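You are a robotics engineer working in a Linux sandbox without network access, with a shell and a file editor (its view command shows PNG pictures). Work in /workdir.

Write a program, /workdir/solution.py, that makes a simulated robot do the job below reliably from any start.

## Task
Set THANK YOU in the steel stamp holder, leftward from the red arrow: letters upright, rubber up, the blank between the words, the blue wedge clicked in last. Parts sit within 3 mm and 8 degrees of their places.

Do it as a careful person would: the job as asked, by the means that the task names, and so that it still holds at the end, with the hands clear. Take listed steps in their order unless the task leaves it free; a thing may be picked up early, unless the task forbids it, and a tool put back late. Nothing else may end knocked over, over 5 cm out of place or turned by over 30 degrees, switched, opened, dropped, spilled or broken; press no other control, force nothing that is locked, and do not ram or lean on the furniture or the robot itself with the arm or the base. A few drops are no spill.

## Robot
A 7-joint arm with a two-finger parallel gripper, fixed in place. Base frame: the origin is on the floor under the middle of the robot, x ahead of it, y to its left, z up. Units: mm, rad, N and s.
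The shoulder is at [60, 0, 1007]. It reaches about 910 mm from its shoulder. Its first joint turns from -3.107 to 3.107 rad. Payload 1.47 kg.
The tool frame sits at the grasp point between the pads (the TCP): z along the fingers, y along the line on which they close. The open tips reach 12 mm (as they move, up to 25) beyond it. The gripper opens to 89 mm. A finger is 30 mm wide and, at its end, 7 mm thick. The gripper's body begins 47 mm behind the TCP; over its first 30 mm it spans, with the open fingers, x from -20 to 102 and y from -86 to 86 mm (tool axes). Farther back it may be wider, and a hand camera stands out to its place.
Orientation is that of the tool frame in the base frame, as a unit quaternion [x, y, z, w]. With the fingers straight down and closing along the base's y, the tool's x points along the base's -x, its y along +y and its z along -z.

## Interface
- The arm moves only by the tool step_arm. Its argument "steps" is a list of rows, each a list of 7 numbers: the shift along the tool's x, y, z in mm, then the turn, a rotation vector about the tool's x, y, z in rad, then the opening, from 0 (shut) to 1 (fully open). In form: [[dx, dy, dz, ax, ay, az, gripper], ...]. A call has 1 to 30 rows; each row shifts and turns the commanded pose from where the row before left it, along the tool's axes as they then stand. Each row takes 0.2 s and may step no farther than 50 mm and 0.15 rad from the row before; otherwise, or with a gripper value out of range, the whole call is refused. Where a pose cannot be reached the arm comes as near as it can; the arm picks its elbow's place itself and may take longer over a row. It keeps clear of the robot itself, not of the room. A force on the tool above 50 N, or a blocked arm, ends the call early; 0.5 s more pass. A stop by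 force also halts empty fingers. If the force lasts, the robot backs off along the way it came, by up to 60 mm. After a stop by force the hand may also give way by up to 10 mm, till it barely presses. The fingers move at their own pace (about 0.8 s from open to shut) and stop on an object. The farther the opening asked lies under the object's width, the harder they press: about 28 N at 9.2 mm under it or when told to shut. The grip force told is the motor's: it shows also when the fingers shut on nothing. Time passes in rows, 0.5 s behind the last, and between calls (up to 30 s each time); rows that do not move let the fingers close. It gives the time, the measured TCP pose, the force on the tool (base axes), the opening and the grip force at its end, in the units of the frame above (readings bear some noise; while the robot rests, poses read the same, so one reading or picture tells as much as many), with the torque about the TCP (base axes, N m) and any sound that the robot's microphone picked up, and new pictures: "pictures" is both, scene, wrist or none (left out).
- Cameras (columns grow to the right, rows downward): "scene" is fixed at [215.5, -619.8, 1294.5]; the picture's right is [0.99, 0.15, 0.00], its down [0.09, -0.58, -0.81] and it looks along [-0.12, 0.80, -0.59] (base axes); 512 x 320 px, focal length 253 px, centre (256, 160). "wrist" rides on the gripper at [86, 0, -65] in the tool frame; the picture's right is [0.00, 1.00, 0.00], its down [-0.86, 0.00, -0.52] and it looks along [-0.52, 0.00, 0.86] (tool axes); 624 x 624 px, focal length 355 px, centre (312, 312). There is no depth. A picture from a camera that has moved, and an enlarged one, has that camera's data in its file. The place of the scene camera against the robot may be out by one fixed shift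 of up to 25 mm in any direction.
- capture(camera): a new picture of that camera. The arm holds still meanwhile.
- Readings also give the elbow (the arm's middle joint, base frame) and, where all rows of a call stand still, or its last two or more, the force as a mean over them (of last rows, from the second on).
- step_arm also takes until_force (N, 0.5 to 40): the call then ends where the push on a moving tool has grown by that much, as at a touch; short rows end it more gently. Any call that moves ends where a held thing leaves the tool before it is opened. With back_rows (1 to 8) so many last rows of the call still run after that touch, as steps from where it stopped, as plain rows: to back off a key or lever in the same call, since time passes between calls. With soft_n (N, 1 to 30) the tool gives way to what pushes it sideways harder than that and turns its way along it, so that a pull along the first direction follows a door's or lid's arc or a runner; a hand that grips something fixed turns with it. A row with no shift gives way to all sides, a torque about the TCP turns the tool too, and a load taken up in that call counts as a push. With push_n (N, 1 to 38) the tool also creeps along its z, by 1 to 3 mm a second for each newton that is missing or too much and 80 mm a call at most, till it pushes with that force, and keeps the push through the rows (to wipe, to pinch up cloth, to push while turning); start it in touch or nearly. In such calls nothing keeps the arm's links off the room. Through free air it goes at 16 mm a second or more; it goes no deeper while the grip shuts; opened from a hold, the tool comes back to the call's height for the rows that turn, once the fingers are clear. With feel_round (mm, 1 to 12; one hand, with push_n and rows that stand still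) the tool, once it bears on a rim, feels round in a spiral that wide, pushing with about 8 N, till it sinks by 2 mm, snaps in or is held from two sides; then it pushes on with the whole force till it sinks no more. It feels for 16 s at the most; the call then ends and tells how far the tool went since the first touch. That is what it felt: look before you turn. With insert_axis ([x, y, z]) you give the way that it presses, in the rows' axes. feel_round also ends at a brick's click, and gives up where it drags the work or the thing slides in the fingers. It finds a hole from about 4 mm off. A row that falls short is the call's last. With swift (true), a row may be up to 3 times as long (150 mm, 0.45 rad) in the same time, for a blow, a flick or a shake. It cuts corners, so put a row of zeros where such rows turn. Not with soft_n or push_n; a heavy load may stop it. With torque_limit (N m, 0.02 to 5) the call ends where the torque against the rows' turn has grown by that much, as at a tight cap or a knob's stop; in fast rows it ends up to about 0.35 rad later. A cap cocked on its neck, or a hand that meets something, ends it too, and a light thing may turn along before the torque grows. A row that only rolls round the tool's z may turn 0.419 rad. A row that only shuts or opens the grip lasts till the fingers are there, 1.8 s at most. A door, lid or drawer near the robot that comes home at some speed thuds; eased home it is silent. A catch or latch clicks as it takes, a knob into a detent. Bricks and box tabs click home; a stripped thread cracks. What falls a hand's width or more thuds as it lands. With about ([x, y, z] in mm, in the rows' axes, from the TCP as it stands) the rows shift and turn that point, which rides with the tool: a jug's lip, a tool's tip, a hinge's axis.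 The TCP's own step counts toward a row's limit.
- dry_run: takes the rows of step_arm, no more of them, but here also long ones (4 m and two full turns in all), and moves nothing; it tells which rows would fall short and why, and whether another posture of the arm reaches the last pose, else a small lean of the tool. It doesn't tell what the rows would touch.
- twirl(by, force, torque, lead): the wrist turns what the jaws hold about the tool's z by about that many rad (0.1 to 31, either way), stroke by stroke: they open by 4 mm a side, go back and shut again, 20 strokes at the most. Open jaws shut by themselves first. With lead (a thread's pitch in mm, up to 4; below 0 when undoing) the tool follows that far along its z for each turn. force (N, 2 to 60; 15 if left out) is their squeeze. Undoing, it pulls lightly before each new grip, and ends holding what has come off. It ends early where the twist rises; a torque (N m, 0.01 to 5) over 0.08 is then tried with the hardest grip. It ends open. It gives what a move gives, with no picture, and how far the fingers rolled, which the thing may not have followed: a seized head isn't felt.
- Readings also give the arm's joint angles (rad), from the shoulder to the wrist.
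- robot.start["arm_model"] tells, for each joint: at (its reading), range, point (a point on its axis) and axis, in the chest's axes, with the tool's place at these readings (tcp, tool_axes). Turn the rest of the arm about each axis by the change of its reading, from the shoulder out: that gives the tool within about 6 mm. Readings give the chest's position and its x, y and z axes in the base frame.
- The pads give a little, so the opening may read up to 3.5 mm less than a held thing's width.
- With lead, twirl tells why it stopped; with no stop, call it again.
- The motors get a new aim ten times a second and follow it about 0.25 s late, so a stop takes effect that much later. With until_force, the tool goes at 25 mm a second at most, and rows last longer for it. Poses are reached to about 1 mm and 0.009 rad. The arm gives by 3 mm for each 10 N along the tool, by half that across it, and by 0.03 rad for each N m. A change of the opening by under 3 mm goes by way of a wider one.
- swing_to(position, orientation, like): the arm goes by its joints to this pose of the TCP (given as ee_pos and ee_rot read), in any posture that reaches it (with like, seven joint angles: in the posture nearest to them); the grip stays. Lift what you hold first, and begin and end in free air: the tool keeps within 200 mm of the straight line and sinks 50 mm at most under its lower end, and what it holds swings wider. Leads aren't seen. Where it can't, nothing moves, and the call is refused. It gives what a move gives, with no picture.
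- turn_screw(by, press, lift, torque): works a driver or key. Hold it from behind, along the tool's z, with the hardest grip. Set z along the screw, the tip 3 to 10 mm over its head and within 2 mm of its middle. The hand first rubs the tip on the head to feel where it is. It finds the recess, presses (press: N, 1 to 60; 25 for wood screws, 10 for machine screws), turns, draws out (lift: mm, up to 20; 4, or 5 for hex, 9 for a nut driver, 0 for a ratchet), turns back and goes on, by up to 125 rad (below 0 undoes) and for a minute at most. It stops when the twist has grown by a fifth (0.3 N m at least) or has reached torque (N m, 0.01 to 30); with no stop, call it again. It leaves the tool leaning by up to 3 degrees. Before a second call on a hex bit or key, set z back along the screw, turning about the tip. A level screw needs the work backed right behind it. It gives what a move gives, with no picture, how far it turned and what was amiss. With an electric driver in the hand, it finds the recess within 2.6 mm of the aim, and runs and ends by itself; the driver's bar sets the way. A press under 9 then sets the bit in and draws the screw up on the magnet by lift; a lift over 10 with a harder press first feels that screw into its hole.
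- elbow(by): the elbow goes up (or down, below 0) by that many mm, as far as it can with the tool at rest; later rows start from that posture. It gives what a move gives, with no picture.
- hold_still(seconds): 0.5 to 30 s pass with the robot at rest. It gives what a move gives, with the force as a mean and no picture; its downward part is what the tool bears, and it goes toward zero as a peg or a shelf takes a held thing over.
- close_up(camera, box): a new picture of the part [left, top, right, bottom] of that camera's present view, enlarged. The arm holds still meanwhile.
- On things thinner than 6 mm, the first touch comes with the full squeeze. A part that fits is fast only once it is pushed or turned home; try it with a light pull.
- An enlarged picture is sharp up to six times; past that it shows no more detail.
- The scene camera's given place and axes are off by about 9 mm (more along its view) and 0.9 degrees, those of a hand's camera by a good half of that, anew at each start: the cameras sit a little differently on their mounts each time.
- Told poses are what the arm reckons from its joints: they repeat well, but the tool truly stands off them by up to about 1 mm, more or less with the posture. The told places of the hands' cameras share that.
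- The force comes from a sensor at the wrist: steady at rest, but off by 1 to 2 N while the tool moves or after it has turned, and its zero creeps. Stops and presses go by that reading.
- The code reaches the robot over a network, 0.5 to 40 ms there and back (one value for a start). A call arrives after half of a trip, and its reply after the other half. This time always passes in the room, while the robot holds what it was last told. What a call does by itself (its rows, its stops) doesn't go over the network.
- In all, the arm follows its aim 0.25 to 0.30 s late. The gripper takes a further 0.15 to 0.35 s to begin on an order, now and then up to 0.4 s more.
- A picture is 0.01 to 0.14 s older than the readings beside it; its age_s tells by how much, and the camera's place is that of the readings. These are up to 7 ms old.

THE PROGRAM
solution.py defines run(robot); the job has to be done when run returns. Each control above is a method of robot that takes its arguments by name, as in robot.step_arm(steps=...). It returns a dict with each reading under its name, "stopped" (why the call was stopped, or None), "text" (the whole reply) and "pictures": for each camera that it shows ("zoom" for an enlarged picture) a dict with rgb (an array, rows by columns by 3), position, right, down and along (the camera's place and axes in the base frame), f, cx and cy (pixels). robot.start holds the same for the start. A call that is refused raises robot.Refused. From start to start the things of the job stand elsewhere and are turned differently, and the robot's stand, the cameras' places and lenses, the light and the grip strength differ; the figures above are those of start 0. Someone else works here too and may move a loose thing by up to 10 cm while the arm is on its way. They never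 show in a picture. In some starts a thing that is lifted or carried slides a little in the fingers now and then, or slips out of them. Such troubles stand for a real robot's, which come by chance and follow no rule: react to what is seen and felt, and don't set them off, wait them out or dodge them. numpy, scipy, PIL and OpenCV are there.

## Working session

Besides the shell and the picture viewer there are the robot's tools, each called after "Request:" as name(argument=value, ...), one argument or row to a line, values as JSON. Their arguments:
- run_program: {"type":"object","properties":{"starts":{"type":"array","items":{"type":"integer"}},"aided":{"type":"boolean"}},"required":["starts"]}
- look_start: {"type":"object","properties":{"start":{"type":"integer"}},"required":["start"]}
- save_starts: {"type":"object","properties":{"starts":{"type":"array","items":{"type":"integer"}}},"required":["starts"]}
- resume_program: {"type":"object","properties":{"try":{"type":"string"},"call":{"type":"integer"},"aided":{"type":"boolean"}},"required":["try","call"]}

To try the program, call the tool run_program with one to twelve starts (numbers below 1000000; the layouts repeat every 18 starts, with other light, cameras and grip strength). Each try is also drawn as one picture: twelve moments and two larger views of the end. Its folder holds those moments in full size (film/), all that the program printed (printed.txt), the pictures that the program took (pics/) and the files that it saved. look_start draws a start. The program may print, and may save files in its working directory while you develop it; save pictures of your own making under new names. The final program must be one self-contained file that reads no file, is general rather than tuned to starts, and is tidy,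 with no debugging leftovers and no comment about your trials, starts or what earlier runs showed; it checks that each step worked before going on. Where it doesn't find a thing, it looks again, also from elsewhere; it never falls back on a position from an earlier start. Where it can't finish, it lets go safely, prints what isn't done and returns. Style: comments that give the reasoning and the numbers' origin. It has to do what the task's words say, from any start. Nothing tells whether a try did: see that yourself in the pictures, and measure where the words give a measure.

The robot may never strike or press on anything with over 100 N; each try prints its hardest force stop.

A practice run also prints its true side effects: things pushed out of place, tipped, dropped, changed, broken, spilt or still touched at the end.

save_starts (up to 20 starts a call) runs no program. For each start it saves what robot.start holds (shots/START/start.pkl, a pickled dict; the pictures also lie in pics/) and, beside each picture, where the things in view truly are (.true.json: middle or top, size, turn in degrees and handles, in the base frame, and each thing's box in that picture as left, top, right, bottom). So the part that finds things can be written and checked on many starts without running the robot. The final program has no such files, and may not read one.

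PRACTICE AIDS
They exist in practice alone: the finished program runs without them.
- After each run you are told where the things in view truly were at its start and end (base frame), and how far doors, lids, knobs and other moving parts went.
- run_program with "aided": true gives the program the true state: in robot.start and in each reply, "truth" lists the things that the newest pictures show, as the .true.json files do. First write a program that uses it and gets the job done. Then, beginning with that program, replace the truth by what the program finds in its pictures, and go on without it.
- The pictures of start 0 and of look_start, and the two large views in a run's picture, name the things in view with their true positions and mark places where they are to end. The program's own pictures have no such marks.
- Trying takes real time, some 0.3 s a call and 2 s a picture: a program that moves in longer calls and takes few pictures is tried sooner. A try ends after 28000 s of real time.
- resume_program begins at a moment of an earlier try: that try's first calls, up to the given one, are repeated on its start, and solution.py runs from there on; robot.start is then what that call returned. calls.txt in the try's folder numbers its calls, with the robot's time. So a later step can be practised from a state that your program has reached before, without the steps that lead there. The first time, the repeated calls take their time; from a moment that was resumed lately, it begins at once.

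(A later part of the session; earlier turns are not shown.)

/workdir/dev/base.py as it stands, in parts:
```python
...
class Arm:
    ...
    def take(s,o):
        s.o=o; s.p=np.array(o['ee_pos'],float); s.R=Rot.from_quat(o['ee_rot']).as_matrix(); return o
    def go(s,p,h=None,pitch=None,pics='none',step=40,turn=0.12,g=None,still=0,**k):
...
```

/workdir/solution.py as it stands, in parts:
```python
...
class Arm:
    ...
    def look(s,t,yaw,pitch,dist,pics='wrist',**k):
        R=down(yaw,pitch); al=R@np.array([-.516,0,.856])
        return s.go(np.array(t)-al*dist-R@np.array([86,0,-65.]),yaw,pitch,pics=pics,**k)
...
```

```bash
cd /workdir; mkdir -p src; cat > src/10_base.py <<'E'
"""Set THANK YOU in the steel stamp holder and lock the row with the blue wedge.

The wrist camera finds the holder by its label and is calibrated on that label.  Parts are found in
pairs of close-ups: letters by their rubber faces, the blank, the wedge and fallen blocks as boxes
of known size.  Each part is looked at again just before it is taken.  One that lies, is hemmed in
or stands too far away is first stood on a free patch of the table.  It is then lowered into the
slot, slid up to its neighbour and checked there.

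Units: mm, rad, N.  Sizes of the things were measured in close-ups; the robot's are from its data
sheet where no other source is named.
"""
import itertools
from dataclasses import dataclass, replace
from functools import cached_property, lru_cache

import cv2
import numpy as np
from scipy.optimize import least_squares
from scipy.spatial.transform import Rotation

# ---------------------------------------------------------------------------------- the things
ROW = ["T", "H", "A", "N", "K", "blank", "Y", "O", "U", "wedge"]

# A part's axes: x along the row, y toward the letter's head, z toward the rubber.
LETTER_SIZE = np.array([18.0, 22.0, 34.0])      # 32 of wood, 1 of pink sheet, 1 of raised letter
SIZES = {"blank": np.array([18.0, 22.0, 32.0]), "wedge": np.array([14.0, 22.0, 36.0])}

# The holder's frame lies on the table under the slot's middle: x toward the red arrow, y away from
# the label.  A part with these very axes stands upright as the label is read.
HOLDER_SIZE = np.array([202.4, 58.0, 18.0])
HOLDER_MIDDLE = np.array([0.0, -5.0, 9.0])
SLOT_END, SLOT_FLOOR, RIM = 89.4, 6.0, 18.0     # the slot is 178.8 by 22.8: play of 2.8 and 0.8
LABEL_Y = -22.9                                 # the label's middle line; it is 179 by 17

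RACK_SIZE = np.array([250.0, 175.0, 14.0])
POCKET_FLOOR = 8.0


def arc(x, y, rx, ry, start, end):
    angles = np.radians(np.linspace(start, end, 17))
    return [(x + rx * np.cos(a), y + ry * np.sin(a)) for a in angles]


# Letters as strokes in a unit square, for the rubber faces and for the label's words.
STROKES = {
    "A": [[(0, 0), (.5, 1), (1, 0)], [(.2, .3), (.8, .3)]],
    "D": [[(0, 0), *arc(.4, .5, .6, .5, -90, 90), (0, 1), (0, 0)]],
    "E": [[(1, 1), (0, 1), (0, 0), (1, 0)], [(0, .5), (.8, .5)]],
    "F": [[(1, 1), (0, 1), (0, 0)], [(0, .5), (.8, .5)]],
    "G": [[*arc(.53, .5, .53, .5, 40, 325), (1, .45), (.6, .45)]],
    "H": [[(0, 0), (0, 1)], [(1, 0), (1, 1)], [(0, .5), (1, .5)]],
    "I": [[(.5, 0), (.5, 1)]],
    "K": [[(0, 0), (0, 1)], [(1, 1), (0, .4)], [(.35, .6), (1, 0)]],
    "L": [[(0, 1), (0, 0), (1, 0)]],
    "N": [[(0, 0), (0, 1), (1, 0), (1, 1)]],
    "O": [arc(.5, .5, .5, .5, 0, 180), arc(.5, .5, .5, .5, 180, 360)],
    "R": [[(0, 0), (0, 1), *arc(.6, .73, .35, .27, 90, -90), (0, .46)], [(.55, .46), (1, 0)]],
    "S": [arc(.5, .76, .46, .24, 20, 270) + arc(.5, .26, .5, .26, 90, -160)],
    "T": [[(0, 1), (1, 1)], [(.5, 1), (.5, 0)]],
    "U": [[(0, 1), *arc(.5, .3, .5, .3, 180, 360), (1, 1)]],
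    "W": [[(0, 1), (.23, 0), (.5, 1), (.77, 0), (1, 1)]],
    "Y": [[(0, 1), (.5, .45), (1, 1)], [(.5, .45), (.5, 0)]],
}
STAMPS = "THANKYOUEFL"                          # the kit's letters; E, F and L are to be left alone

# ---------------------------------------------------------------------------------- the robot
SHOULDER = np.array([60.0, 0.0, 1007.0])
FULL_OPENING = 89.0
TIP = 25.2              # fingertips beyond the TCP at openings up to 45 (felt on the table)
EYE = np.array([86.0, 0.0, -65.0])              # the wrist camera in the tool frame, and its axes
EYE_AXES = np.array([[0.0, -0.856, -0.517], [1.0, 0.0, 0.0], [0.0, -0.517, 0.856]])
PICTURE = 624           # the wrist picture's side, px
UP = np.array([0.0, 0.0, 1.0])


class GiveUp(Exception):
    """The job cannot be finished."""


class Setback(Exception):
    """A step failed; the job goes on from a fresh look."""


# ---------------------------------------------------------------------------------- geometry
def wrap(angle):
    return (angle + np.pi) % (2 * np.pi) - np.pi


def norm(v):
    return np.linalg.norm(v, axis=-1)


def turn(vector):
    return Rotation.from_rotvec(vector).as_matrix()


def turn_vector(matrix):
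    return Rotation.from_matrix(matrix).as_rotvec()


def spin(angle):
    """Turn(s) about the vertical."""
    return turn(np.multiply.outer(angle, UP))


def bearing(v):
    return np.arctan2(v[..., 1], v[..., 0])


def level(angle):
    return np.array([np.cos(angle), np.sin(angle), 0.0])


def grid(*axes):
    """All combinations of the axes' values, one to a row."""
    return np.stack(np.meshgrid(*axes, indexing="ij"), -1).reshape(-1, len(axes)).astype(float)


def sheet(xs, ys, z=0.0):
    """A level sheet of points, laid out as a picture with a row for each y."""
    x, y = np.meshgrid(xs, ys)
    return np.stack([x, y, np.full(x.shape, z)], -1)


@dataclass(frozen=True, eq=False)
class Pose:
    """A place and axes (as columns); or a stack of them."""
    p: np.ndarray
    R: np.ndarray

    def __matmul__(self, other):
        return Pose(self.p + (self.R @ other.p[..., None])[..., 0], self.R @ other.R)

    def __getitem__(self, index):
        return Pose(self.p[index], self.R[index])

    def __call__(self, points):
        """Points of this frame in the outer frame; a stack gives one set for each pose."""
        origin = self.p if self.p.ndim == 1 else self.p[:, None]
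        return np.asarray(points, float) @ np.swapaxes(self.R, -1, -2) + origin

    @property
    def inverse(self):
        back = np.swapaxes(self.R, -1, -2)
        return Pose(-(back @ self.p[..., None])[..., 0], back)

    def shifted(self, by):
        return Pose(self.p + by, self.R)


def flat_pose(x):
    """Pose(s) from x, y, z and a turn about the vertical."""
    x = np.asarray(x, float)
    return Pose(x[..., :3], spin(x[..., 3]))


def hand_axes(heading, pitch=0.0):
    """Fingers down, the camera's side toward the heading; a pitch above 0 raises that side."""
    return spin(heading) @ np.diag([1.0, -1.0, -1.0]) @ turn(np.multiply.outer(pitch, [0, 1, 0]))


def heading_of(axes):
    return bearing(axes[..., 1]) + np.pi / 2


def in_reach(tool):
    """Whether the arm gets there with something to spare.

    By the arm's model the wrist lies 247 behind the TCP and 76 off the tool's axis, and at most 649
    from the shoulder.  The last joint ends where the camera's side faces the robot.
    """
    flange = tool.p - 247 * tool.R[..., 2] - SHOULDER
    along = (flange * tool.R[..., 2]).sum(-1)
    wrist = np.hypot(along, np.sqrt(norm(flange) ** 2 - along ** 2) - 76)
    twist = wrap(heading_of(tool.R) - bearing(tool.p - SHOULDER))
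    return (wrist < 634) & (norm(flange[..., :2]) > 235) & (abs(twist) < 2.5)


def hand_boxes(opening):
    """The hand as boxes in the tool frame (middles, half sizes), from its outline in pictures."""
    w = opening / 2
    tip = np.interp(opening, [0, 35, 45, 62, 89], [TIP, TIP, 24.1, 21.3, 12.6])
    # (half width, outer y, rear z, front z) of a finger's plate, back, knuckle and outer link
    finger = [(16, w + 7.5, tip - 40, tip), (9, w + 14.5, tip - 45, tip - 14),
              (16, w + 17, -50, tip - 34), (8, w + 32, -70, tip - 44), (8, w + 54, -80, tip - 58)]
    spans = [[(-x, x), sorted((side * w, side * y)), (rear, front)]
             for x, y, rear, front in finger for side in (1, -1)]
    spans += [[(-30, 30), (-53, 53), (-100, -45)],      # body
              [(-40, 40), (-50, 50), (-290, -100)],     # wrist
              [(-60, -30), (-20, 20), (-130, -76)],     # box on the hand's back
              [(72, 112), (-25, 25), (-110, -62)]]      # camera
    spans = np.array(spans, float)
    return spans.mean(2), (spans[..., 1] - spans[..., 0]) / 2


CORNERS = grid([-1, 1], [-1, 1], [-1, 1])


def climb(score, start, spread, rounds=14, crowd=120):
    """Maximise a score that rates many guesses at once (cross-entropy method)."""
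    rng = np.random.default_rng(0)
    best = mean = np.array(start, float)
    spread = np.array(spread, float)
    shape = np.eye(len(mean))
    for _ in range(rounds):
        steps = rng.multivariate_normal(np.zeros(len(mean)), shape, crowd)
        guesses = np.vstack([mean + steps * spread, mean, best])
        values = score(guesses)
        best, top = guesses[values.argmax()], values.max()
        elite = steps[np.argsort(-values[:crowd])[:crowd // 8]]
        mean = mean + elite.mean(0) * spread
        shape = 0.25 * shape + 0.75 * elite.T @ elite / len(elite)
    return best, top


def correlation(samples, pattern):
    a = samples - samples.mean(-1, keepdims=True)
    b = pattern - pattern.mean()
    return a @ b / (norm(a) * norm(b) + 1e-6)


def blur(image, sigma):
    return cv2.GaussianBlur(image, (0, 0), sigma)


E
cat > src/20_view.py <<'E'
# ---------------------------------------------------------------------------------- pictures
class View:
    """A wrist picture.  `mount` is where the camera truly sits, seen from its told place."""

    def __init__(self, picture, tool, opening, mount, white=None):
        self.rgb = np.asarray(picture["rgb"], np.float32)
        self.f = float(picture["f"])
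        self.middle = np.array([picture["cx"], picture["cy"]]) - 0.5
        axes = np.column_stack([picture[k] for k in ("right", "down", "along")])
        self.told = Pose(np.array(picture["position"], float), turn(turn_vector(axes)))
        self.eye = self.told @ mount
        self.tool, self.opening, self.white = tool, opening, white

    def pixels(self, points, eye=None):
        eye = self.eye if eye is None else eye
        local = (points - eye.p) @ eye.R
        return self.f * local[..., :2] / np.maximum(local[..., 2:], 1.0) + self.middle

    def point(self, pixels, z):
        """Where the pixels' rays meet the level z."""
        flat = (np.asarray(pixels, float) - self.middle) / self.f
        rays = np.concatenate([flat, np.ones_like(flat[..., :1])], -1) @ self.eye.R.T
        return self.eye.p + rays * ((z - self.eye.p[2]) / np.minimum(rays[..., 2], -1e-3))[..., None]

    def scale(self, point):
        """Pixels to a mm there."""
        return self.f / max((point - self.eye.p) @ self.eye.R[:, 2], 1.0)

    def sample(self, image, points):
        return lookup(image, self.pixels(points))

    def outline(self, points):
        """Mask of the points' convex hull."""
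        mask = np.zeros(self.rgb.shape[:2], np.uint8)
        pixels = np.clip(self.pixels(points), -2e4, 2e4)
        cv2.fillConvexPoly(mask, cv2.convexHull(np.round(pixels).astype(np.int32)), 1)
        return mask > 0

    @cached_property
    def open(self):
        """1 where the hand (grown by 1 mm) does not hide the room."""
        middles, halves = hand_boxes(self.opening)
        hidden = [self.outline(self.tool(m + CORNERS * (h + 1))) for m, h in zip(middles[:11], halves)]
        return 1 - np.any(hidden, 0).astype(np.float32)


def lookup(image, pixels):
    """The picture's values at any array of pixels; 0 outside it."""
    flat = pixels.reshape(-1, 2).astype(np.float32)
    padded = np.pad(flat, ((0, -len(flat) % 1024), (0, 0)))      # remap takes sides under 32767
    values = cv2.remap(image, padded.reshape(-1, 1024, 2), None, cv2.INTER_LINEAR)
    return values.reshape(-1, *image.shape[2:])[:len(flat)].reshape(pixels.shape[:-1] + image.shape[2:])


def stroke_distance(points, letter, corner, size):
    """How far points lie from the strokes of a letter drawn in the given box."""
    nearest = np.full(points.shape[:-1], np.inf)
    for stroke in STROKES[letter]:
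        stroke = np.array(stroke) * size + corner
        for a, b in zip(stroke, stroke[1:]):
            share = np.clip((points - a) @ (b - a) / ((b - a) @ (b - a) + 1e-9), 0, 1)
            nearest = np.minimum(nearest, norm(points - a - share[..., None] * (b - a)))
    return nearest


E
cat > src/30_label.py <<'E'
# ---------------------------------------------------------------------------------- the holder
LABEL_SCALE = 6         # px to a mm in the label's pattern, which spans 180 by 15 mm
LABEL_POINTS = sheet(np.arange(-540, 541) / LABEL_SCALE, LABEL_Y + np.arange(-45, 46) / LABEL_SCALE, RIM)
# Stretches of the label with marks that fix a place both along it and across it.
LABEL_PATCHES = [(-88.5, -75), (-75, -60), (-39, -22), (8, 21), (20, 35), (33, 50), (47, 61), (58, 72), (72, 88)]


@lru_cache(None)
def label_ink():
    """The label's print, 0 to 1, at LABEL_POINTS."""
    points = LABEL_POINTS[..., :2] - [0, LABEL_Y]
    x, y = points[..., 0], points[..., 1]
    # Depth inside the red arrow, the black arrow's head and its shaft.
    depths = [np.minimum(y + 6.05, 0.43 * (7.3 - y) - 0.9 * abs(x - 79.5)),
              np.minimum(-27.65 - x, 0.53 * (x + 35.85) - 0.85 * abs(y - 0.05)),
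              np.minimum(1 - abs(y - 0.05), 23.05 - abs(x + 7))]
    lefts = [-87.35, -80.85, -76.65, -72.05, -66.85, 22.45, 26.65, 28.55, 33.35, 37.75,
             44.25, 48.55, 52.75, 56.85, 61.55, 66.15]
    widths = [6.0, 3.6, 4.0, 4.3, 3.6, 3.6, 1.1, 4.4, 4.2, 4.1, 3.6, 3.8, 4.1, 4.1, 3.9, 4.4]
    for letter, left, width in zip("WEDGEFIRSTLETTER", lefts, widths):
        foot, height = (-2.15, 4.5) if left < 0 else (-2.35, 4.75)
        depths.append(0.47 - stroke_distance(points, letter, (left + 0.45, foot + 0.4),
                                             (width - 0.9, height - 0.8)))
    return np.clip(np.max(depths, 0) * LABEL_SCALE + 0.5, 0, 1).astype(np.float32)


def find_label(view, table_heights):
    """The holder's rough pose from one picture, or None: the label is tried around every red spot."""
    soft = blur(view.rgb, 1.5) + 12
    red = blur(np.log(soft[..., 0] / soft[..., 1:].max(-1)), 1.5)
    count, spots, stats, middles = cv2.connectedComponentsWithStats((red > np.median(red) + 0.4).astype(np.uint8))
    arrows = sorted((i for i in range(1, count) if stats[i, 4] > 5), key=lambda i: -red[spots == i].max())
    arrow = np.array([79.5, LABEL_Y - 1.6, RIM])
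    dark = -np.log(view.rgb[..., 1] + 12)
    best, best_match = None, 0.72       # the label itself matches by over 0.85, clutter by under 0.6
    for pixel in middles[arrows[:12]]:
        scale = view.scale(view.point(pixel, np.median(table_heights) + RIM))
        image = blur(dark, max(1.2 * scale, 0.5))
        ink = blur(label_ink(), 1.4 * LABEL_SCALE)

        def holders(x):
            axes = spin(x[..., 3])
            return Pose(view.point(x[..., :2], x[..., 2] + RIM) - axes @ arrow, axes)

        def match(x, rows=slice(9, None, 12), columns=slice(12, -12, 9)):
            points = holders(x)(LABEL_POINTS[rows, columns].reshape(-1, 3))
            return correlation(view.sample(image, points), ink[rows, columns].ravel())

        guesses = grid([pixel[0]], [pixel[1]], table_heights, np.radians(np.arange(0, 360, 1.0)))
        guess = guesses[match(guesses, slice(12, None, 33), slice(18, -12, 30)).argmax()]
        guess, value = climb(match, guess, [scale, scale, 6, 0.012])
        if value > best_match:
            best, best_match = holders(guess), value
        if best_match > 0.85:
            break
    return best


def label_marks(view, holder):
    """Pairs (point of the holder, its pixel) for the label's patches found within 2.5 mm."""
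    pad = 15
    xs = np.arange(-540 - pad, 541 + pad) / LABEL_SCALE
    points = holder(sheet(xs, LABEL_Y + np.arange(-45 - pad, 46 + pad) / LABEL_SCALE, RIM))
    image, seen = -view.sample(view.rgb[..., 1], points), view.sample(view.open, points)
    ink = blur(label_ink(), 1.3)
    marks = []
    for left, right in LABEL_PATCHES:
        a, b = (round((x + 90) * LABEL_SCALE) for x in (left, right))
        if seen[pad:-pad, a + pad:b + pad].min() < 0.99:
            continue
        match = cv2.matchTemplate(image[:, a:b + 2 * pad], ink[:, a:b], cv2.TM_CCOEFF_NORMED)
        _, top, _, (i, j) = cv2.minMaxLoc(match)
        if top > 0.7 and 0 < i < 2 * pad and 0 < j < 2 * pad:
            shift = np.array([i + vertex(match[j, i - 1:i + 2]) - pad, j + vertex(match[j - 1:j + 2, i]) - pad, 0])
            mark = np.array([(left + right) / 2, LABEL_Y, RIM])
            marks.append((mark, view.pixels(holder(mark + shift / LABEL_SCALE))))
    return marks


def vertex(three):
    """Where the parabola through three values peaks, counted from the middle one."""
    return 0.5 * (three[0] - three[2]) / (three[0] - 2 * three[1] + three[2] - 1e-9)


def mark_errors(view, marks, holder, eye):
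    """How far, in mm on the label, the marks lie from where a camera there would see them."""
    points, pixels = (np.array(column) for column in zip(*marks))
    return ((view.pixels(holder(points), eye) - pixels) / view.scale(holder.p)).ravel()


def calibrate(sightings, holder):
    """The camera's mount, the holder's pose and the error left, from (view, marks) of many sides.

    Marks are good to 0.06 mm; the tool stands some 0.3 mm off each told pose in a way of its own;
    the mount is off by about 5 mm and 0.01 rad.
    """
    def mount_of(x):
        return Pose(x[4:7], turn(x[7:10]))

    def errors(x):
        return np.concatenate([mark_errors(view, marks, flat_pose(x[:4]), view.told.shifted(slack) @ mount_of(x))
                               for (view, marks), slack in zip(sightings, x[10:].reshape(-1, 3))])

    start = np.r_[holder.p, bearing(holder.R[:, 0]), np.zeros(6 + 3 * len(sightings))]
    x = least_squares(lambda x: np.r_[errors(x) / 0.06, x[4:7] / 5, x[7:10] / 0.01, x[10:] / 0.3],
                      start, x_scale="jac").x
    return mount_of(x), flat_pose(x[:4]), max(errors(x).std(), x[10:].std())


def refit_holder(view, holder):
    """The holder's place and turn on the table from one calibrated picture, or None."""
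    marks = label_marks(view, holder)
    if len(marks) < 3 or np.ptp([mark[0] for mark, _ in marks]) < 35:
        return None

    def pose(x):
        return flat_pose([x[0], x[1], holder.p[2], x[2]])

    fit = least_squares(lambda x: mark_errors(view, marks, pose(x), view.eye),
                        [*holder.p[:2], bearing(holder.R[:, 0])], x_scale="jac")
    return pose(fit.x) if abs(fit.fun).max() < 0.8 else None


E
cat > src/60_arm.py <<'E'
# ---------------------------------------------------------------------------------- the arm
class Arm:
    """Straight moves, the grip and pictures.  Every move starts from the measured pose."""

    def __init__(self, robot):
        self.robot = robot
        self.mount = Pose(np.zeros(3), np.eye(3))
        self.white = None
        self.grip = 1.0
        self.sounds = []
        self.note(robot.start)
        self.first_view = self.view(robot.start["pictures"]["wrist"])

    def note(self, reply):
        self.reply = reply
        self.tool = Pose(np.array(reply["ee_pos"], float), Rotation.from_quat(reply["ee_rot"]).as_matrix())
        self.opening = float(reply["grip_width"])
        self.sounds += [line for line in reply["text"].splitlines() if line.startswith("heard")]

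    def rows_to(self, goal, stride, start=None):
        """Rows along the straight line, turning the way round that the last joint allows."""
        if start is None:
            start, twist = self.tool, -self.reply["joint angles"][6]
        else:
            twist = 0.0
        near = bearing(start.p - SHOULDER)
        far = near + wrap(bearing(goal.p - SHOULDER) - near)
        swing = (far + wrap(heading_of(goal.R) - far)) - (near + twist + wrap(heading_of(start.R) - near - twist))
        lean = turn_vector((spin(swing) @ start.R).T @ goal.R)
        length, angle = norm(goal.p - start.p), np.hypot(swing, norm(lean))
        # The arm leaves errors under 1 mm standing, most of all after long rows: a last row of
        # 3 mm is short enough to land true and long enough to be followed.
        last = 3 / max(length, 200 * angle, 3) if stride > 6 else 0.0
        count = int(np.ceil(max(length / stride, angle / 0.125, 1)))
        shares = [*np.linspace(0, 1 - last, count + 1)[1:], 1.0] if 0 < last < 0.6 else np.linspace(0, 1, count + 1)[1:]
        rows, before = [], start
        for share in shares:
            pose = Pose(start.p + share * (goal.p - start.p), spin(share * swing) @ start.R @ turn(share * lean))
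            step = before.inverse @ pose
            rows.append([*step.p.tolist(), *turn_vector(step.R).tolist(), self.grip])
            before = pose
        return rows

    def send(self, rows, **options):
        """Run rows; returns why they were stopped, or None."""
        for first in range(0, len(rows), 30):
            self.note(self.robot.step_arm(steps=rows[first:first + 30], pictures="none", **options))
            if self.reply["stopped"] or "out of reach" in self.reply["text"]:
                return self.reply["stopped"] or "out of reach"
        return None

    def move(self, goal, stride=40.0):
        """Go there through free air."""
        trouble = self.send(self.rows_to(goal, stride))
        if trouble or norm(self.tool.p - goal.p) > 6:
            raise Setback(f"a move fell short: {trouble}")

    def feel(self, goal, force, stride=1.5):
        """Go toward the goal until the push has grown by this force; tells whether it did."""
        return self.send(self.rows_to(goal, stride), until_force=force) is not None

    def set_opening(self, opening):
        self.grip = float(np.clip(opening / FULL_OPENING, 0, 1))
        self.send([[0, 0, 0, 0, 0, 0, self.grip]] * 2)

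    def can_pass(self, poses):
        """Ask the robot whether it can go through these poses."""
        rows, start = [], None
        for pose in poses:
            rows += self.rows_to(pose, 50.0, start)
            start = pose
        # A dry run takes no more than 30 rows, but long ones: join neighbours.
        joined = []
        for group in np.array_split(np.array(rows), min(len(rows), 30)):
            step = Pose(np.zeros(3), np.eye(3))
            for row in group:
                step = step @ Pose(row[:3], turn(row[3:6]))
            joined.append([*step.p.tolist(), *turn_vector(step.R).tolist(), self.grip])
        return "fall short" not in self.robot.dry_run(steps=joined)["text"]

    def view(self, picture):
        return View(picture, self.tool, self.opening, self.mount, self.white)

    def picture(self):
        return self.view(self.robot.capture(camera="wrist")["pictures"]["wrist"])

    def close_up(self, points):
        """An enlarged picture that takes in these points, as far as the camera's view does."""
        pixels = self.first_view.pixels(points, self.tool @ Pose(EYE, EYE_AXES) @ self.mount)
        pixels = np.clip(pixels, 0, PICTURE)
        side = int(np.clip(np.ptp(pixels, axis=0).max(), PICTURE / 6, PICTURE - 2))
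        left, top = (int(x) for x in np.clip((pixels.min(0) + pixels.max(0) - side) / 2, 0, PICTURE - side))
        reply = self.robot.close_up(camera="wrist", box=[left, top, left + side, top + side])
        return self.view(reply["pictures"]["zoom"])


def aimed(eye, heading, pitch):
    """The tool's pose(s) with the camera at this place."""
    axes = hand_axes(heading, pitch)
    return Pose(eye - axes @ EYE, axes)


E
cat > dev/collect.py <<'E'
import pickle, time
np.set_printoptions(precision=2,suppress=True,linewidth=160)
class Spy:
    def __init__(s,r): s.r=r; s.start=r.start; s.Refused=r.Refused; s.truth={}; s.up(r.start)
    def up(s,o):
        for t in o.get('truth',[]): s.truth[t['name']]=t
        return o
    def __getattr__(s,n): return lambda **k: s.up(getattr(s.r,n)(**k))
def run(robot):
    robot=Spy(robot); log=[]; tag=['start']
    old=Arm.view
    def view(self,pic):
        log.append(dict(tag=tag[0],pic=pic,p=self.tool.p,R=self.tool.R,opening=self.opening,joints=self.reply['joint angles'])); return old(self,pic)
    Arm.view=view
    om=Arm.move
    def move(self,goal,stride=40.):
        om(self,goal,stride); print('move',goal.p,self.tool.p-goal.p,1000*turn_vector(goal.R.T@self.tool.R),self.reply['joint angles'],self.reply['time'])
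    Arm.move=move
    arm=Arm(robot)
    try:
        a0=bearing(arm.tool.p-SHOULDER); holder=None
        tag[0]='search'
        for a in (a0,a0+.7,a0-.7,a0+1.4):
            arm.move(aimed(SHOULDER+520*level(a)+190*UP,a,.55))
            t=time.time(); holder=find_label(arm.picture(),np.arange(620,920,10.)); print('search',holder and holder.p,time.time()-t)
            if holder: break
        yaw=bearing(holder.R[:,0]); a=bearing(holder.p-SHOULDER); mid=a+wrap(2*(yaw+np.pi/2-a))/2
        S=[]; tag[0]='calib'
        for h,pitch,slant,d in ((0,.55,0,260),(0,0,.4,280),(np.pi/2,0,.25,200),(np.pi/2,.6,-.25,260),(-.6,.7,-.45,260),(-np.pi/2,0,.25,200),(-np.pi/2,-.3,.6,250)):
            c=holder([0,LABEL_Y,RIM]); e=c+d*(np.cos(slant)*UP+np.sin(slant)*level(mid+h))
            g=aimed(e,mid+h,pitch)
            if not in_reach(g): print('skip',h,pitch); continue
            arm.move(g)
            v=arm.close_up(holder(grid([-110,110],[LABEL_Y-25,LABEL_Y+25],[RIM])))
            r=find_label(v,holder.p[2]+np.arange(-30,31,6.))
            m=label_marks(v,r) if r else []; print(r and r.p,len(m))
            if len(m)>4: S.append((v,m))
        arm.mount,holder,err=calibrate(S,holder); print('CAL',arm.mount.p,turn_vector(arm.mount.R)*1000,holder(HOLDER_MIDDLE),np.degrees(bearing(holder.R[:,0])),err,robot.truth['steel stamp holder']['centre'])
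        z=holder.p[2]; tag[0]='wide'
        for b in a+np.array([.55,0,-.55,-1.1]):
            arm.move(aimed(np.r_[(SHOULDER+480*level(b))[:2],z+440],b,.45)); arm.picture()
        T=[t for n,t in robot.truth.items() if 'block' in n or 'wedge' in n]
        T.sort(key=lambda t:(t['tilt']==0,'letter' in t['name']))
        spots=[]
        for t in T:
            c=np.array(t['centre'])
            if all(norm(c-s)>60 for s in spots) and t['name'] not in('letter e block','letter f block'): spots.append(c+[7,-5,0])
        for c in sorted(spots,key=lambda c:bearing(c-SHOULDER)):
            b=bearing(c-SHOULDER); r=np.clip(norm((c-SHOULDER)[:2])-30,400,720); tag[0]=('pair',c)
            for s in (-1,1):
                e=SHOULDER+r*level(b)+s*80*level(b+np.pi/2); e[2]=z+270
                arm.move(aimed(e,b,.3)); arm.close_up(c+75*np.array([level(x) for x in np.arange(12)*np.pi/6]))
    finally:
        pickle.dump(dict(log=log,truth=robot.truth),open('log.pkl','wb'))
E
cat src/10_base.py src/20_view.py src/30_label.py src/60_arm.py dev/collect.py > solution.py
cat > dev/t1.py <<'E'
import sys; sys.path.insert(0,'.')
from solution import *
for s in (2,3,4,7,8,13,14,0,9):
    d=pickle.load(open(f'shots/{s}/start.pkl','rb'))
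    class R: start=d
    a=Arm(R); t=time.time(); h=find_label(a.first_view,np.arange(620,920,10.))
    print(s,h and (h(HOLDER_MIDDLE),np.degrees(bearing(h.R[:,0])),len(label_marks(a.first_view,h))),time.time()-t)
E
python3 dev/t1.py; df -h /workdir | tail -1
```

```text
2 (array([412.97, 342.23, 766.62]), np.float64(-44.683619822665456), 9) 1.1092848777770996
3 (array([451.45, 381.04, 765.39]), np.float64(-45.542730201728425), 9) 0.5480592250823975
4 (array([518.6 , 314.83, 770.87]), np.float64(-44.98627462580852), 7) 0.672745943069458
7 None 0.7012834548950195
8 None 0.5963339805603027
13 None 0.596350908279419
14 (array([341.08, 416.61, 761.82]), np.float64(-45.52201716448994), 7) 0.6162066459655762
0 None 0.6310560703277588
9 None 0.46381688117980957
/dev/vda        252G  1.5G   80G   2% /
```

Request:
run_program(
  starts=[7,3],
  aided=true,
)

```text
start 7: the program ran to its end; ended at 62 s after 52 calls; force stops 0; side effects: none; picture: runs/009_start7/film.png
truly, at the start (base frame, mm): letter t block middle [432.0, 239.0, 777.0], turned -157.0 degrees; letter h block middle [528.0, 281.0, 769.0], turned 129.0 degrees; letter a block middle [471.0, 69.0, 777.0], turned 23.0 degrees; letter n block middle [543.0, 77.0, 785.0], turned -45.0 degrees; letter k block middle [590.0, -55.0, 777.0], turned 92.0 degrees; blank stamp block middle [504.0, 37.0, 776.0], turned -42.0 degrees; letter y block middle [650.0, -69.0, 777.0], turned 129.0 degrees; letter o block middle [535.0, -10.0, 777.0], turned -29.0 degrees; letter u block middle [735.0, 42.0, 777.0], turned -159.0 degrees; blue wedge middle [720.0, -40.0, 778.0], turned 79.0 degrees; steel stamp holder middle [417.0, 347.0, 769.0], turned -45.0 degrees; letter f block middle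 [475.0, 144.0, 785.0], turned -45.0 degrees
truly, at the end (base frame, mm): letter t block middle [432.0, 239.0, 777.0], turned -157.0 degrees; letter h block middle [528.0, 281.0, 769.0], turned 129.0 degrees; letter a block middle [471.0, 69.0, 777.0], turned 23.0 degrees; letter n block middle [543.0, 77.0, 785.0], turned -45.0 degrees; letter k block middle [590.0, -55.0, 777.0], turned 92.0 degrees; blank stamp block middle [504.0, 37.0, 776.0], turned -42.0 degrees; letter y block middle [650.0, -69.0, 777.0], turned 129.0 degrees; letter o block middle [535.0, -10.0, 777.0], turned -29.0 degrees; letter u block middle [735.0, 42.0, 777.0], turned -159.0 degrees; blue wedge middle [720.0, -40.0, 778.0], turned 79.0 degrees; steel stamp holder middle [417.0, 347.0, 769.0], turned -45.0 degrees; letter f block middle [475.0, 144.0, 785.0], turned -45.0 degrees; letter l block middle [597.0, 198.0, 785.0], turned -45.0 degrees; letter e block middle [587.0, 120.0, 785.0], turned -45.0 degrees; letter stamp rack middle [587.0, 120.0, 767.0], turned -45.0 degrees; bread tile middle [622.0, 493.0, 762.0], turned -46.0 degrees
truly, parts that move: inner tile bottom flap turns from 180 (shut) to 0 (open) degrees: 12.1 at the start, 12.1 to 12.1 on the way, 12.1 at the end; inner tile left flap turns from 180 (shut) to 0 (open) degrees: 16.1 at the start, 16.1 to 16.1 on the way, 16.1 at the end
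9] [-0.36  0.19 -0.29] [ 1.55 -2.4   3.15] [-0.73, 0.543, 1.477, 1.974, -0.262, 1.14, 1.635] 25.7
[420.45 346.2  762.45] 9
CAL [-1.31 -1.12  2.71] [-3.22 -3.01  0.45] [417.04 345.59 768.92] -45.07442825210465 0.21819803154729894 [417.0, 347.0, 769.0]
move [ 169.66  416.64 1103.98] [-0.26 -0.54  0.02] [-3.75 -3.42 -8.08] [-0.653, 0.85, 2.353, 2.225, -0.82, 1.218, 0.614] 30.3
move [ 371.26  297.88 1103.98] [-0.06 -1.28 -0.98] [6.86 1.13 5.89] [-1.045, 0.988, 2.311, 2.213, -0.955, 1.344, 0.714] 32.5
move [ 481.06   91.26 1103.98] [-0.36  0.14  0.22] [-3.2  -2.33 -0.92] [-1.438, 1.114, 2.307, 2.187, -1.077, 1.501, 0.791] 34.7
move [ 466.66 -142.28 1103.98] [ 0.14 -0.32 -0.18] [ 0.51 -1.93 -0.42] [-1.841, 1.262, 2.33, 2.173, -1.196, 1.665, 0.852] 36.8
move [ 495.74 -129.18  942.4 ] [ 0.16  0.58 -0.4 ] [-0.95  7.63 -0.08] [-1.785, 1.419, 1.965, 2.32, -1.386, 1.513, 0.7] 38.7
move [513.51  29.83 942.4 ] [-0.11  0.07  0.4 ] [ 0.17 -2.36  2.11] [-1.428, 1.255, 1.944, 2.313, -1.349, 1.475, 1.075] 40.4
move [ 628.88 -118.56  942.4 ] [ 0.62 -0.74 -0.  ] [ 4.68 -0.75 -3.92] [-1.363, 1.314, 1.787, 1.855, -1.428, 1.452, 0.602] 42.2
move [639.65  41.08 942.4 ] [ 0.45  0.22 -0.5 ] [-0.84 -2.64  5.35] [-1.063, 1.234, 1.751, 1.855, -1.431, 1.457, 0.916] 44.1
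move [653.52 -47.92 942.4 ] [ 0.48 -0.68 -0.  ] [-2.29 -0.69  1.23] [-1.199, 1.299, 1.765, 1.801, -1.429, 1.442, 0.595] 45.6
move [644.85 111.85 942.4 ] [-0.85  0.15 -0.4 ] [-3.97 -0.75 -1.04] [-0.908, 1.225, 1.726, 1.805, -1.433, 1.447, 0.89] 47.5
move [423.95 -54.38 942.4 ] [ 0.45 -0.72 -0.5 ] [ 2.11  5.31 -5.73] [-1.873, 1.52, 2.094, 2.58, -1.286, 1.559, 0.677] 49.7
move [412.62 105.22 942.4 ] [-0.12  0.68 -0.1 ] [-2.16 -2.71 -2.33] [-1.471, 1.265, 2.117, 2.58, -1.222, 1.456, 1.138] 51.5
move [543.15  86.53 942.4 ] [ 0.25 -0.33 -0.3 ] [ 3.19 -5.8   8.12] [-1.26, 1.276, 1.876, 2.192, -1.332, 1.398, 0.667] 53.1
move [489.65 237.32 942.4 ] [-0.35 -0.02 -0.  ] [-1.83  7.26 -0.96] [-0.934, 1.129, 1.852, 2.206, -1.318, 1.353, 1.016] 55.0
move [494.82 160.13 942.4 ] [ 0.08 -0.33  0.2 ] [-1.76  1.05 -2.14] [-1.173, 1.274, 1.916, 2.29, -1.307, 1.384, 0.665] 56.2
move [414.44 298.47 942.4 ] [-0.64  0.03 -0.1 ] [-1.76  1.05 -2.14] [-0.827, 1.114, 1.901, 2.295, -1.278, 1.337, 1.035] 58.0
move [401.94 117.1  942.4 ] [-0.54 -0.1  -0.5 ] [ 6.39 -1.69  5.27] [-1.463, 1.44, 2.1, 2.601, -1.223, 1.477, 0.66] 59.9
move [317.88 253.24 942.4 ] [-0.18 -0.24 -0.2 ] [-0.81 -1.91 -2.21] [-1.077, 1.176, 2.145, 2.609, -1.159, 1.356, 1.108] 61.6

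start 3: the program ran to its end; ended at 63 s after 56 calls; force stops 0; side effects: none; picture: runs/009_start3/film.png
truly, at the start (base frame, mm): letter t block middle [651.0, -6.0, 777.0], turned 112.0 degrees; letter h block middle [526.0, 76.0, 769.0], turned 143.0 degrees; letter a block middle [550.0, 53.0, 777.0], turned 107.0 degrees; letter n block middle [480.0, 128.0, 777.0], turned -112.0 degrees; letter k block middle [763.0, 43.0, 777.0], turned 112.0 degrees; blank stamp block middle [806.0, 81.0, 776.0], turned 10.0 degrees; letter y block middle [469.0, 278.0, 777.0], turned -87.0 degrees; letter o block middle [829.0, 38.0, 777.0], turned -74.0 degrees; letter u block middle [401.0, 319.0, 777.0], turned -98.0 degrees; blue wedge middle [690.0, 88.0, 786.0], turned -45.0 degrees; steel stamp holder middle [453.0, 382.0, 769.0], turned -45.0 degrees; letter f block middle [511.0, 180.0, 785.0], turned -45.0 degrees; letter l block middle [632.0, 233.0, 785.0], turned -45.0 degrees; letter e block middle [622.0, 156.0, 785.0], turned -45.0 degrees; inner tile bottom flap middle [632.0, 503.0, 763.0], turned to 12.1 degrees (shut 180.0, open 0.0); letter stamp rack middle [622.0, 156.0, 767.0], turned -45.0 degrees
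truly, at the end (base frame, mm): letter t block middle [651.0, -6.0, 777.0], turned 112.0 degrees; letter h block middle [526.0, 76.0, 769.0], turned 143.0 degrees; letter a block middle [550.0, 53.0, 777.0], turned 107.0 degrees; letter n block middle [480.0, 128.0, 777.0], turned -112.0 degrees; letter k block middle [763.0, 43.0, 777.0], turned 112.0 degrees; blank stamp block middle [806.0, 81.0, 776.0], turned 10.0 degrees; letter y block middle [469.0, 278.0, 777.0], turned -87.0 degrees; letter o block middle [829.0, 38.0, 777.0], turned -74.0 degrees; letter u block middle [401.0, 319.0, 777.0], turned -98.0 degrees; blue wedge middle [690.0, 88.0, 786.0], turned -45.0 degrees; steel stamp holder middle [453.0, 382.0, 769.0], turned -45.0 degrees; letter f block middle [511.0, 180.0, 785.0], turned -45.0 degrees; letter l block middle [632.0, 233.0, 785.0], turned -45.0 degrees; letter e block middle [622.0, 156.0, 785.0], turned -45.0 degrees; letter stamp rack middle [622.0, 156.0, 767.0], turned -45.0 degrees
truly, parts that move: inner tile bottom flap turns from 180 (shut) to 0 (open) degrees: 12.1 at the start, 12.1 to 12.1 on the way, 12.1 at the end; inner tile left flap turns from 180 (shut) to 0 (open) degrees: 16.1 at the start, 16.1 to 16.1 on the way, 16.1 at the end; outer tile bottom flap turns from 180 (shut) to 0 (open) degrees: 10.1 at the start, 10.1 to 10.1 on the way, 10.1 at the end
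0, 382.0, 769.0]
move [ 165.21  417.79 1103.66] [-0.31  0.21 -0.36] [-2.54 -4.41  1.25] [-0.436, 1.012, 2.306, 2.199, -0.986, 1.388, 0.735] 29.7
move [ 368.07  301.18 1103.66] [ 1.03 -0.28 -0.76] [ 5.29  2.87 -1.33] [-0.855, 1.15, 2.306, 2.192, -1.107, 1.518, 0.799] 31.8
move [ 480.06   95.74 1103.66] [-1.16 -0.34  1.04] [ 2.41  0.61 -1.42] [-1.258, 1.29, 2.34, 2.176, -1.215, 1.695, 0.864] 33.8
move [ 468.16 -137.94 1103.66] [-0.86 -0.06  0.24] [-3.36  0.07  7.34] [-1.667, 1.419, 2.388, 2.164, -1.319, 1.862, 0.916] 35.7
move [563.59 -89.28 942.09] [-0.09  0.08 -0.29] [-2.32 -2.87 -6.61] [-1.45, 1.548, 1.969, 2.117, -1.536, 1.672, 0.681] 37.5
move [566.54  70.7  942.09] [0.26 0.4  0.11] [-2.6  -0.9  -4.63] [-1.124, 1.443, 1.936, 2.115, -1.529, 1.662, 1.021] 39.2
move [721.76 -13.62 942.09] [ 0.14 -1.48  0.91] [0.29 3.69 3.44] [-0.902, 1.443, 1.838, 1.497, -1.609, 1.58, 0.508] 40.9
move [705.7  145.58 942.09] [ 0.1   0.62 -0.39] [0.29 3.69 3.44] [-0.641, 1.398, 1.798, 1.501, -1.625, 1.59, 0.775] 42.8
move [615.17  -8.34 942.09] [-0.47 -0.36  0.71] [ 4.85 -3.99  0.8 ] [-1.192, 1.503, 1.923, 1.955, -1.548, 1.63, 0.644] 44.6
move [594.49 150.32 942.09] [-0.19  0.88 -1.29] [-7.06  1.45 -3.15] [-0.887, 1.41, 1.88, 1.962, -1.557, 1.627, 0.963] 46.4
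move [452.96 -21.91 942.09] [-0.26 -0.69  0.01] [3.38 2.22 1.7 ] [-1.611, 1.663, 2.094, 2.494, -1.405, 1.731, 0.728] 48.3
move [429.2  136.32 942.09] [ 0.1  -0.12  0.01] [-2.24 -2.16  0.85] [-1.216, 1.454, 2.077, 2.496, -1.368, 1.658, 1.169] 50.2
move [419.83  20.4  942.09] [ 0.47 -0.5  -0.09] [ 2.96 -3.57 -1.17] [-1.581, 1.684, 2.135, 2.583, -1.34, 1.737, 0.717] 51.6
move [375.54 174.15 942.09] [-0.14  0.75 -0.49] [-2.65  3.8   1.99] [-1.173, 1.436, 2.133, 2.595, -1.3, 1.627, 1.197] 53.4
move [581.83 119.51 942.09] [ 0.37  0.49 -0.09] [ 0.99  0.38 -5.23] [-1.026, 1.443, 1.901, 2.032, -1.491, 1.567, 0.656] 55.3
move [523.2  268.38 942.09] [ 0.4   0.32 -0.09] [ 0.4   0.5  -1.34] [-0.714, 1.344, 1.864, 2.032, -1.485, 1.559, 0.984] 56.9
move [442.18 155.12 942.09] [-0.58 -0.32  0.11] [ 0.14 -0.31  2.51] [-1.183, 1.529, 2.042, 2.443, -1.375, 1.609, 0.716] 58.4
move [354.4  288.89 942.09] [0.1  0.71 0.91] [ 1.56 -4.18  0.79] [-0.801, 1.339, 2.03, 2.44, -1.339, 1.546, 1.131] 60.2
move [392.58 192.34 942.09] [-0.28 -0.64 -0.29] [ 5.3   5.43 -0.19] [-1.129, 1.552, 2.077, 2.531, -1.332, 1.602, 0.702] 61.5
move [285.4  311.13 942.09] [ 0.2   0.67 -1.69] [-4.75 -2.7   0.91] [-0.735, 1.306, 2.075, 2.529, -1.281, 1.504, 1.147] 63.3
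```

```bash
cd /workdir; head -16 runs/009_start7/printed.txt | cut -c1-150;  grep CAL runs/009_start*/printed.txt; cat dev/base.py > solution.py; cat >> solution.py <<'E'
def run(robot):
    import builtins; pr=builtins.print
    a=Arm(robot)
    global print
    print=lambda *x:None
    def show(t): pr(t,a.cp,a.p,a.p-a.cp,np.round(Rot.from_matrix(a.R@a.cR.T).as_rotvec()*1000).tolist())
    a.go([400,350,900],-.785,0); show('far'); pr(a.o['joint angles'],a.o['elbow'])
    a.take(robot.elbow(by=200)); pr(a.o['text'].replace('\n','; ')[:600]); show('elbow')
    for i in range(6): a.go(a.cp+[3.3,0,0]); show('x')
    for i in range(6): a.go(a.cp+[0.15,0,-5 if i%2==0 else 5]); show('xz')
    for i in range(6): a.go(a.cp+[0,.15,-5 if i%2==0 else 5],step=1.5,until_force=4); show('yz uf')
    for i in range(6): a.go(a.cp+[0,0,-5 if i%2==0 else 5],a.h+.003); show('rot')
    for i in range(4): a.go(a.cp+[.15,0,-30 if i%2==0 else 30],step=10,still=3); show('long')
    o=robot.swing_to(position=[420.3,330.3,880.3],orientation=Rot.from_matrix(a.cR).as_quat().tolist()); pr(o['text'].replace('\n','; ')[:400])
    o=robot.swing_to(position=[420.6,330.6,870.6],orientation=Rot.from_matrix(a.cR).as_quat().tolist()); pr(o['text'].replace('\n','; ')[:100])
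E
```

```text
move [ 283.63  425.47 1096.63] [ 0.07 -0.17  0.77] [ 0.81 -1.59  6.27] [0.71, -0.414, 0.326, 2.264, 0.227, 0.731, -0.161] 4.4
search [423.34 347.71 762.64] 1.7653162479400635
move [379.4  303.62 940.28] [ 1.1   0.38 -0.68] [ 4.21  3.85 -5.78] [0.6, -0.339, 0.19, 2.698, 0.271, 0.23, -0.243] 7.2
[421.7  347.11 762.43] 9
move [423.43 347.81 973.54] [ 0.47 -0.41  0.76] [-3.38  2.93  7.67] [0.482, 0.11, 0.295, 1.895, -0.038, 1.14, 0.01] 9.3
[423.13 348.28 761.69] 9
move [433.04 305.72 909.42] [-0.74  0.38 -0.02] [ 2.61  1.08 -3.97] [0.354, 0.112, 0.342, 2.086, -0.044, 0.953, -1.642] 12.9
[425.34 347.28 752.88] 5
move [477.02 261.9  930.35] [ 0.78 -0.2   0.95] [ 0.59 -4.77 -2.15] [0.084, 0.309, 0.272, 1.815, 0.466, 1.328, -2.19] 14.8
[422.17 350.39 763.01] 9
move [272.57 305.99 909.64] [-0.37  1.11  0.36] [ 4.13 -4.66  1.27] [-1.04, 0.642, 2.323, 2.74, -1.368, 1.1, 1.99] 21.2
[420.06 347.35 763.42] 9
move [381.3  357.27 909.42] [ 0.6  -0.57 -0.02] [0.76 1.85 2.34] [-0.417, 0.379, 1.353, 2.08, -0.44, 1.021, 1.946] 24.2
[420.11 347.15 762.98] 9
move [435.36 303.41 950.29] [-0.36  0.19 -0.29] [ 1.55 -2.4   3.15] [-0.73, 0.543, 1.477, 1.974, -0.262, 1.14, 1.635] 25.7
[420.45 346.2  762.45] 9
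runs/009_start3/printed.txt:CAL [ 0.2   0.54 -1.22] [-3.36  1.39 -6.41] [451.51 381.77 768.6 ] -45.069554188621794 0.13326569249382522 [453.0, 382.0, 769.0]
runs/009_start7/printed.txt:CAL [-1.31 -1.12  2.71] [-3.22 -3.01  0.45] [417.04 345.59 768.92] -45.07442825210465 0.21819803154729894 [417.0, 347.0, 769.0]
```

Request:
run_program(
  starts=[9],
  aided=true,
)

```text
start 9: the program ran to its end; ended at 38 s after 32 calls; force stops 0; side effects: none; picture: runs/010_start9/film.png
truly, at the start (base frame, mm): letter t block middle [440.0, 234.0, 777.0], turned -57.0 degrees; letter h block middle [525.0, 146.0, 777.0], turned 67.0 degrees; letter a block middle [564.0, 110.0, 777.0], turned 93.0 degrees; letter n block middle [656.0, 24.0, 777.0], turned -45.0 degrees; letter k block middle [772.0, 177.0, 777.0], turned 70.0 degrees; blank stamp block middle [588.0, 260.0, 784.0], turned -45.0 degrees; letter y block middle [428.0, 380.0, 777.0], turned 49.0 degrees; letter o block middle [437.0, 321.0, 777.0], turned -39.0 degrees; letter u block middle [378.0, 299.0, 777.0], turned 87.0 degrees; blue wedge middle [761.0, 110.0, 778.0], turned -134.0 degrees
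truly, at the end (base frame, mm): letter t block middle [440.0, 234.0, 777.0], turned -57.0 degrees; letter h block middle [525.0, 146.0, 777.0], turned 67.0 degrees; letter a block middle [564.0, 110.0, 777.0], turned 93.0 degrees; letter n block middle [656.0, 24.0, 777.0], turned -45.0 degrees; letter k block middle [772.0, 177.0, 777.0], turned 70.0 degrees; blank stamp block middle [588.0, 260.0, 784.0], turned -45.0 degrees; letter y block middle [428.0, 380.0, 777.0], turned 49.0 degrees; letter o block middle [437.0, 321.0, 777.0], turned -39.0 degrees; letter u block middle [378.0, 299.0, 777.0], turned 87.0 degrees; blue wedge middle [761.0, 110.0, 778.0], turned -134.0 degrees; letter f block middle [510.0, 251.0, 785.0], turned -45.0 degrees; steel stamp holder middle [452.0, 453.0, 769.0], turned -45.0 degrees; letter l block middle [632.0, 304.0, 785.0], turned -45.0 degrees; letter e block middle [622.0, 227.0, 785.0], turned -45.0 degrees; letter stamp rack middle [622.0, 227.0, 767.0], turned -45.0 degrees; bread tile middle [657.0, 599.0, 762.0], turned -46.0 degrees
8] [0.0, 0.0, -1.0]
x [413.2 350.  900. ] [412.8 350.6 901. ] [-0.4  0.6  1. ] [1.0, 2.0, -1.0]
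x [416.5 350.  900. ] [416.2 349.6 900.9] [-0.3 -0.4  0.9] [0.0, 0.0, -3.0]
x [419.8 350.  900. ] [419.4 350.1 901. ] [-0.4  0.1  1. ] [0.0, 0.0, -1.0]
xz [419.95 350.   895.  ] [419.4 350.  895.8] [-0.55  0.    0.8 ] [0.0, 0.0, -3.0]
xz [420.1 350.  900. ] [420.  350.  900.9] [-0.1  0.   0.9] [1.0, -3.0, -1.0]
xz [420.25 350.   895.  ] [420.2 349.9 895.8] [-0.05 -0.1   0.8 ] [0.0, 0.0, -3.0]
xz [420.4 350.  900. ] [420.  349.8 901.1] [-0.4 -0.2  1.1] [1.0, -3.0, -1.0]
xz [420.55 350.   895.  ] [420.  350.1 895.5] [-0.55  0.1   0.5 ] [0.0, 0.0, -3.0]
xz [420.7 350.  900. ] [421.2 350.  900.8] [0.5 0.  0.8] [1.0, -3.0, -3.0]
yz uf [420.7  350.15 895.  ] [420.1 350.4 895.9] [-0.6   0.25  0.9 ] [0.0, 0.0, -1.0]
yz uf [420.7 350.3 900. ] [420.3 350.1 900.5] [-0.4 -0.2  0.5] [0.0, 0.0, -1.0]
yz uf [420.7  350.45 895.  ] [420.6 350.  895.9] [-0.1  -0.45  0.9 ] [0.0, 0.0, -3.0]
yz uf [420.7 350.6 900. ] [420.1 350.  900.6] [-0.6 -0.6  0.6] [1.0, -3.0, -1.0]
yz uf [420.7  350.75 895.  ] [420.4 350.  895.8] [-0.3  -0.75  0.8 ] [0.0, 0.0, -3.0]
yz uf [420.7 350.9 900. ] [420.2 349.9 900.6] [-0.5 -1.   0.6] [1.0, -3.0, -1.0]
rot [420.7 350.9 895. ] [420.3 349.9 896.2] [-0.4 -1.   1.2] [1.0, -3.0, -6.0]
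rot [420.7 350.9 900. ] [420.9 349.9 900.7] [ 0.2 -1.   0.7] [0.0, 0.0, 1.0]
rot [420.7 350.9 895. ] [420.8 350.2 895.8] [ 0.1 -0.7  0.8] [0.0, 0.0, -2.0]
rot [420.7 350.9 900. ] [420.6 349.7 900.7] [-0.1 -1.2  0.7] [0.0, 0.0, -4.0]
rot [420.7 350.9 895. ] [421.  350.2 896. ] [ 0.3 -0.7  1. ] [0.0, 0.0, 1.0]
rot [420.7 350.9 900. ] [420.9 350.  901. ] [ 0.2 -0.9  1. ] [2.0, -1.0, -2.0]
long [420.85 350.9  870.  ] [420.4 349.6 870.8] [-0.45 -1.3   0.8 ] [0.0, 0.0, -2.0]
long [421.  350.9 900. ] [420.4 349.6 900.4] [-0.6 -1.3  0.4] [0.0, 0.0, -2.0]
long [421.15 350.9  870.  ] [420.  350.1 871.5] [-1.15 -0.8   1.5 ] [0.0, 0.0, -2.0]
long [421.3 350.9 900. ] [420.8 349.7 901. ] [-0.5 -1.2  1. ] [0.0, 0.0, -2.0]
time: 36.7; ee_pos: [420.2, 330.6, 879.9]; ee_rot: [0.927, -0.375, 0.0, 0.0]; wrist_force: [-0.4, 0.3, 0.1]; ft_torque: [-0.03, -0.06, 0.01]; grip_width: 88.9; grip_force: 0.0; joint angles: [-1.365, -0.349, 2.04, 2.087, 0.391, 0.929, 1.229]; elbow: [80.9, 129.0, 1273.9]; chest position: [-0.0, -0.0, 1007.3]; chest axes: [[1.0, 0.0, 0.0], [0.0, 1.0, 0.0], [0.0, 0.0, 1.0]]
time: 37.5; ee_pos: [420.2, 331.1, 870.1]; ee_rot: [0.927, -0.375, 0.0, 0.0]; wrist_force: [0.0, -0.
```

```bash
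cd /workdir; head -7 runs/010_start9/printed.txt
```

```text
far [400. 350. 900.] [400.1 350.  900.9] [0.1 0.  0.9] [2.0, 6.0, 5.0]
[-1.108, -1.213, 1.407, 1.976, 1.182, 1.58, 0.808] [-14.9, 266.0, 1117.9]
time: 6.3; ee_pos: [400.2, 350.5, 900.8]; ee_rot: [0.924, -0.384, 0.0, 0.0]; wrist_force: [-1.0, 0.4, 0.1]; ft_torque: [-0.05, -0.13, -0.01]; grip_width: 88.9; grip_force: 0.0; joint angles: [-1.337, -0.265, 2.08, 2.07, 0.283, 0.96, 1.379]; elbow: [80.8, 109.0, 1282.9]; out of reach, approached as far as the arm can: row 1; chest position: [-0.0, -0.0, 1007.3]; chest axes: [[1.0, 0.0, 0.0], [0.0, 1.0, 0.0], [0.0, 0.0, 1.0]]
elbow [400. 350. 900.] [400.2 350.5 900.8] [0.2 0.5 0.8] [0.0, 0.0, -3.0]
x [403.3 350.  900. ] [403.4 349.9 901.1] [ 0.1 -0.1  1.1] [2.0, -1.0, -1.0]
x [406.6 350.  900. ] [406.8 350.2 901.4] [0.2 0.2 1.4] [1.0, -3.0, -3.0]
x [409.9 350.  900. ] [410.  350.3 900.8] [0.1 0.3 0.8] [0.0, 0.0, -1.0]
```

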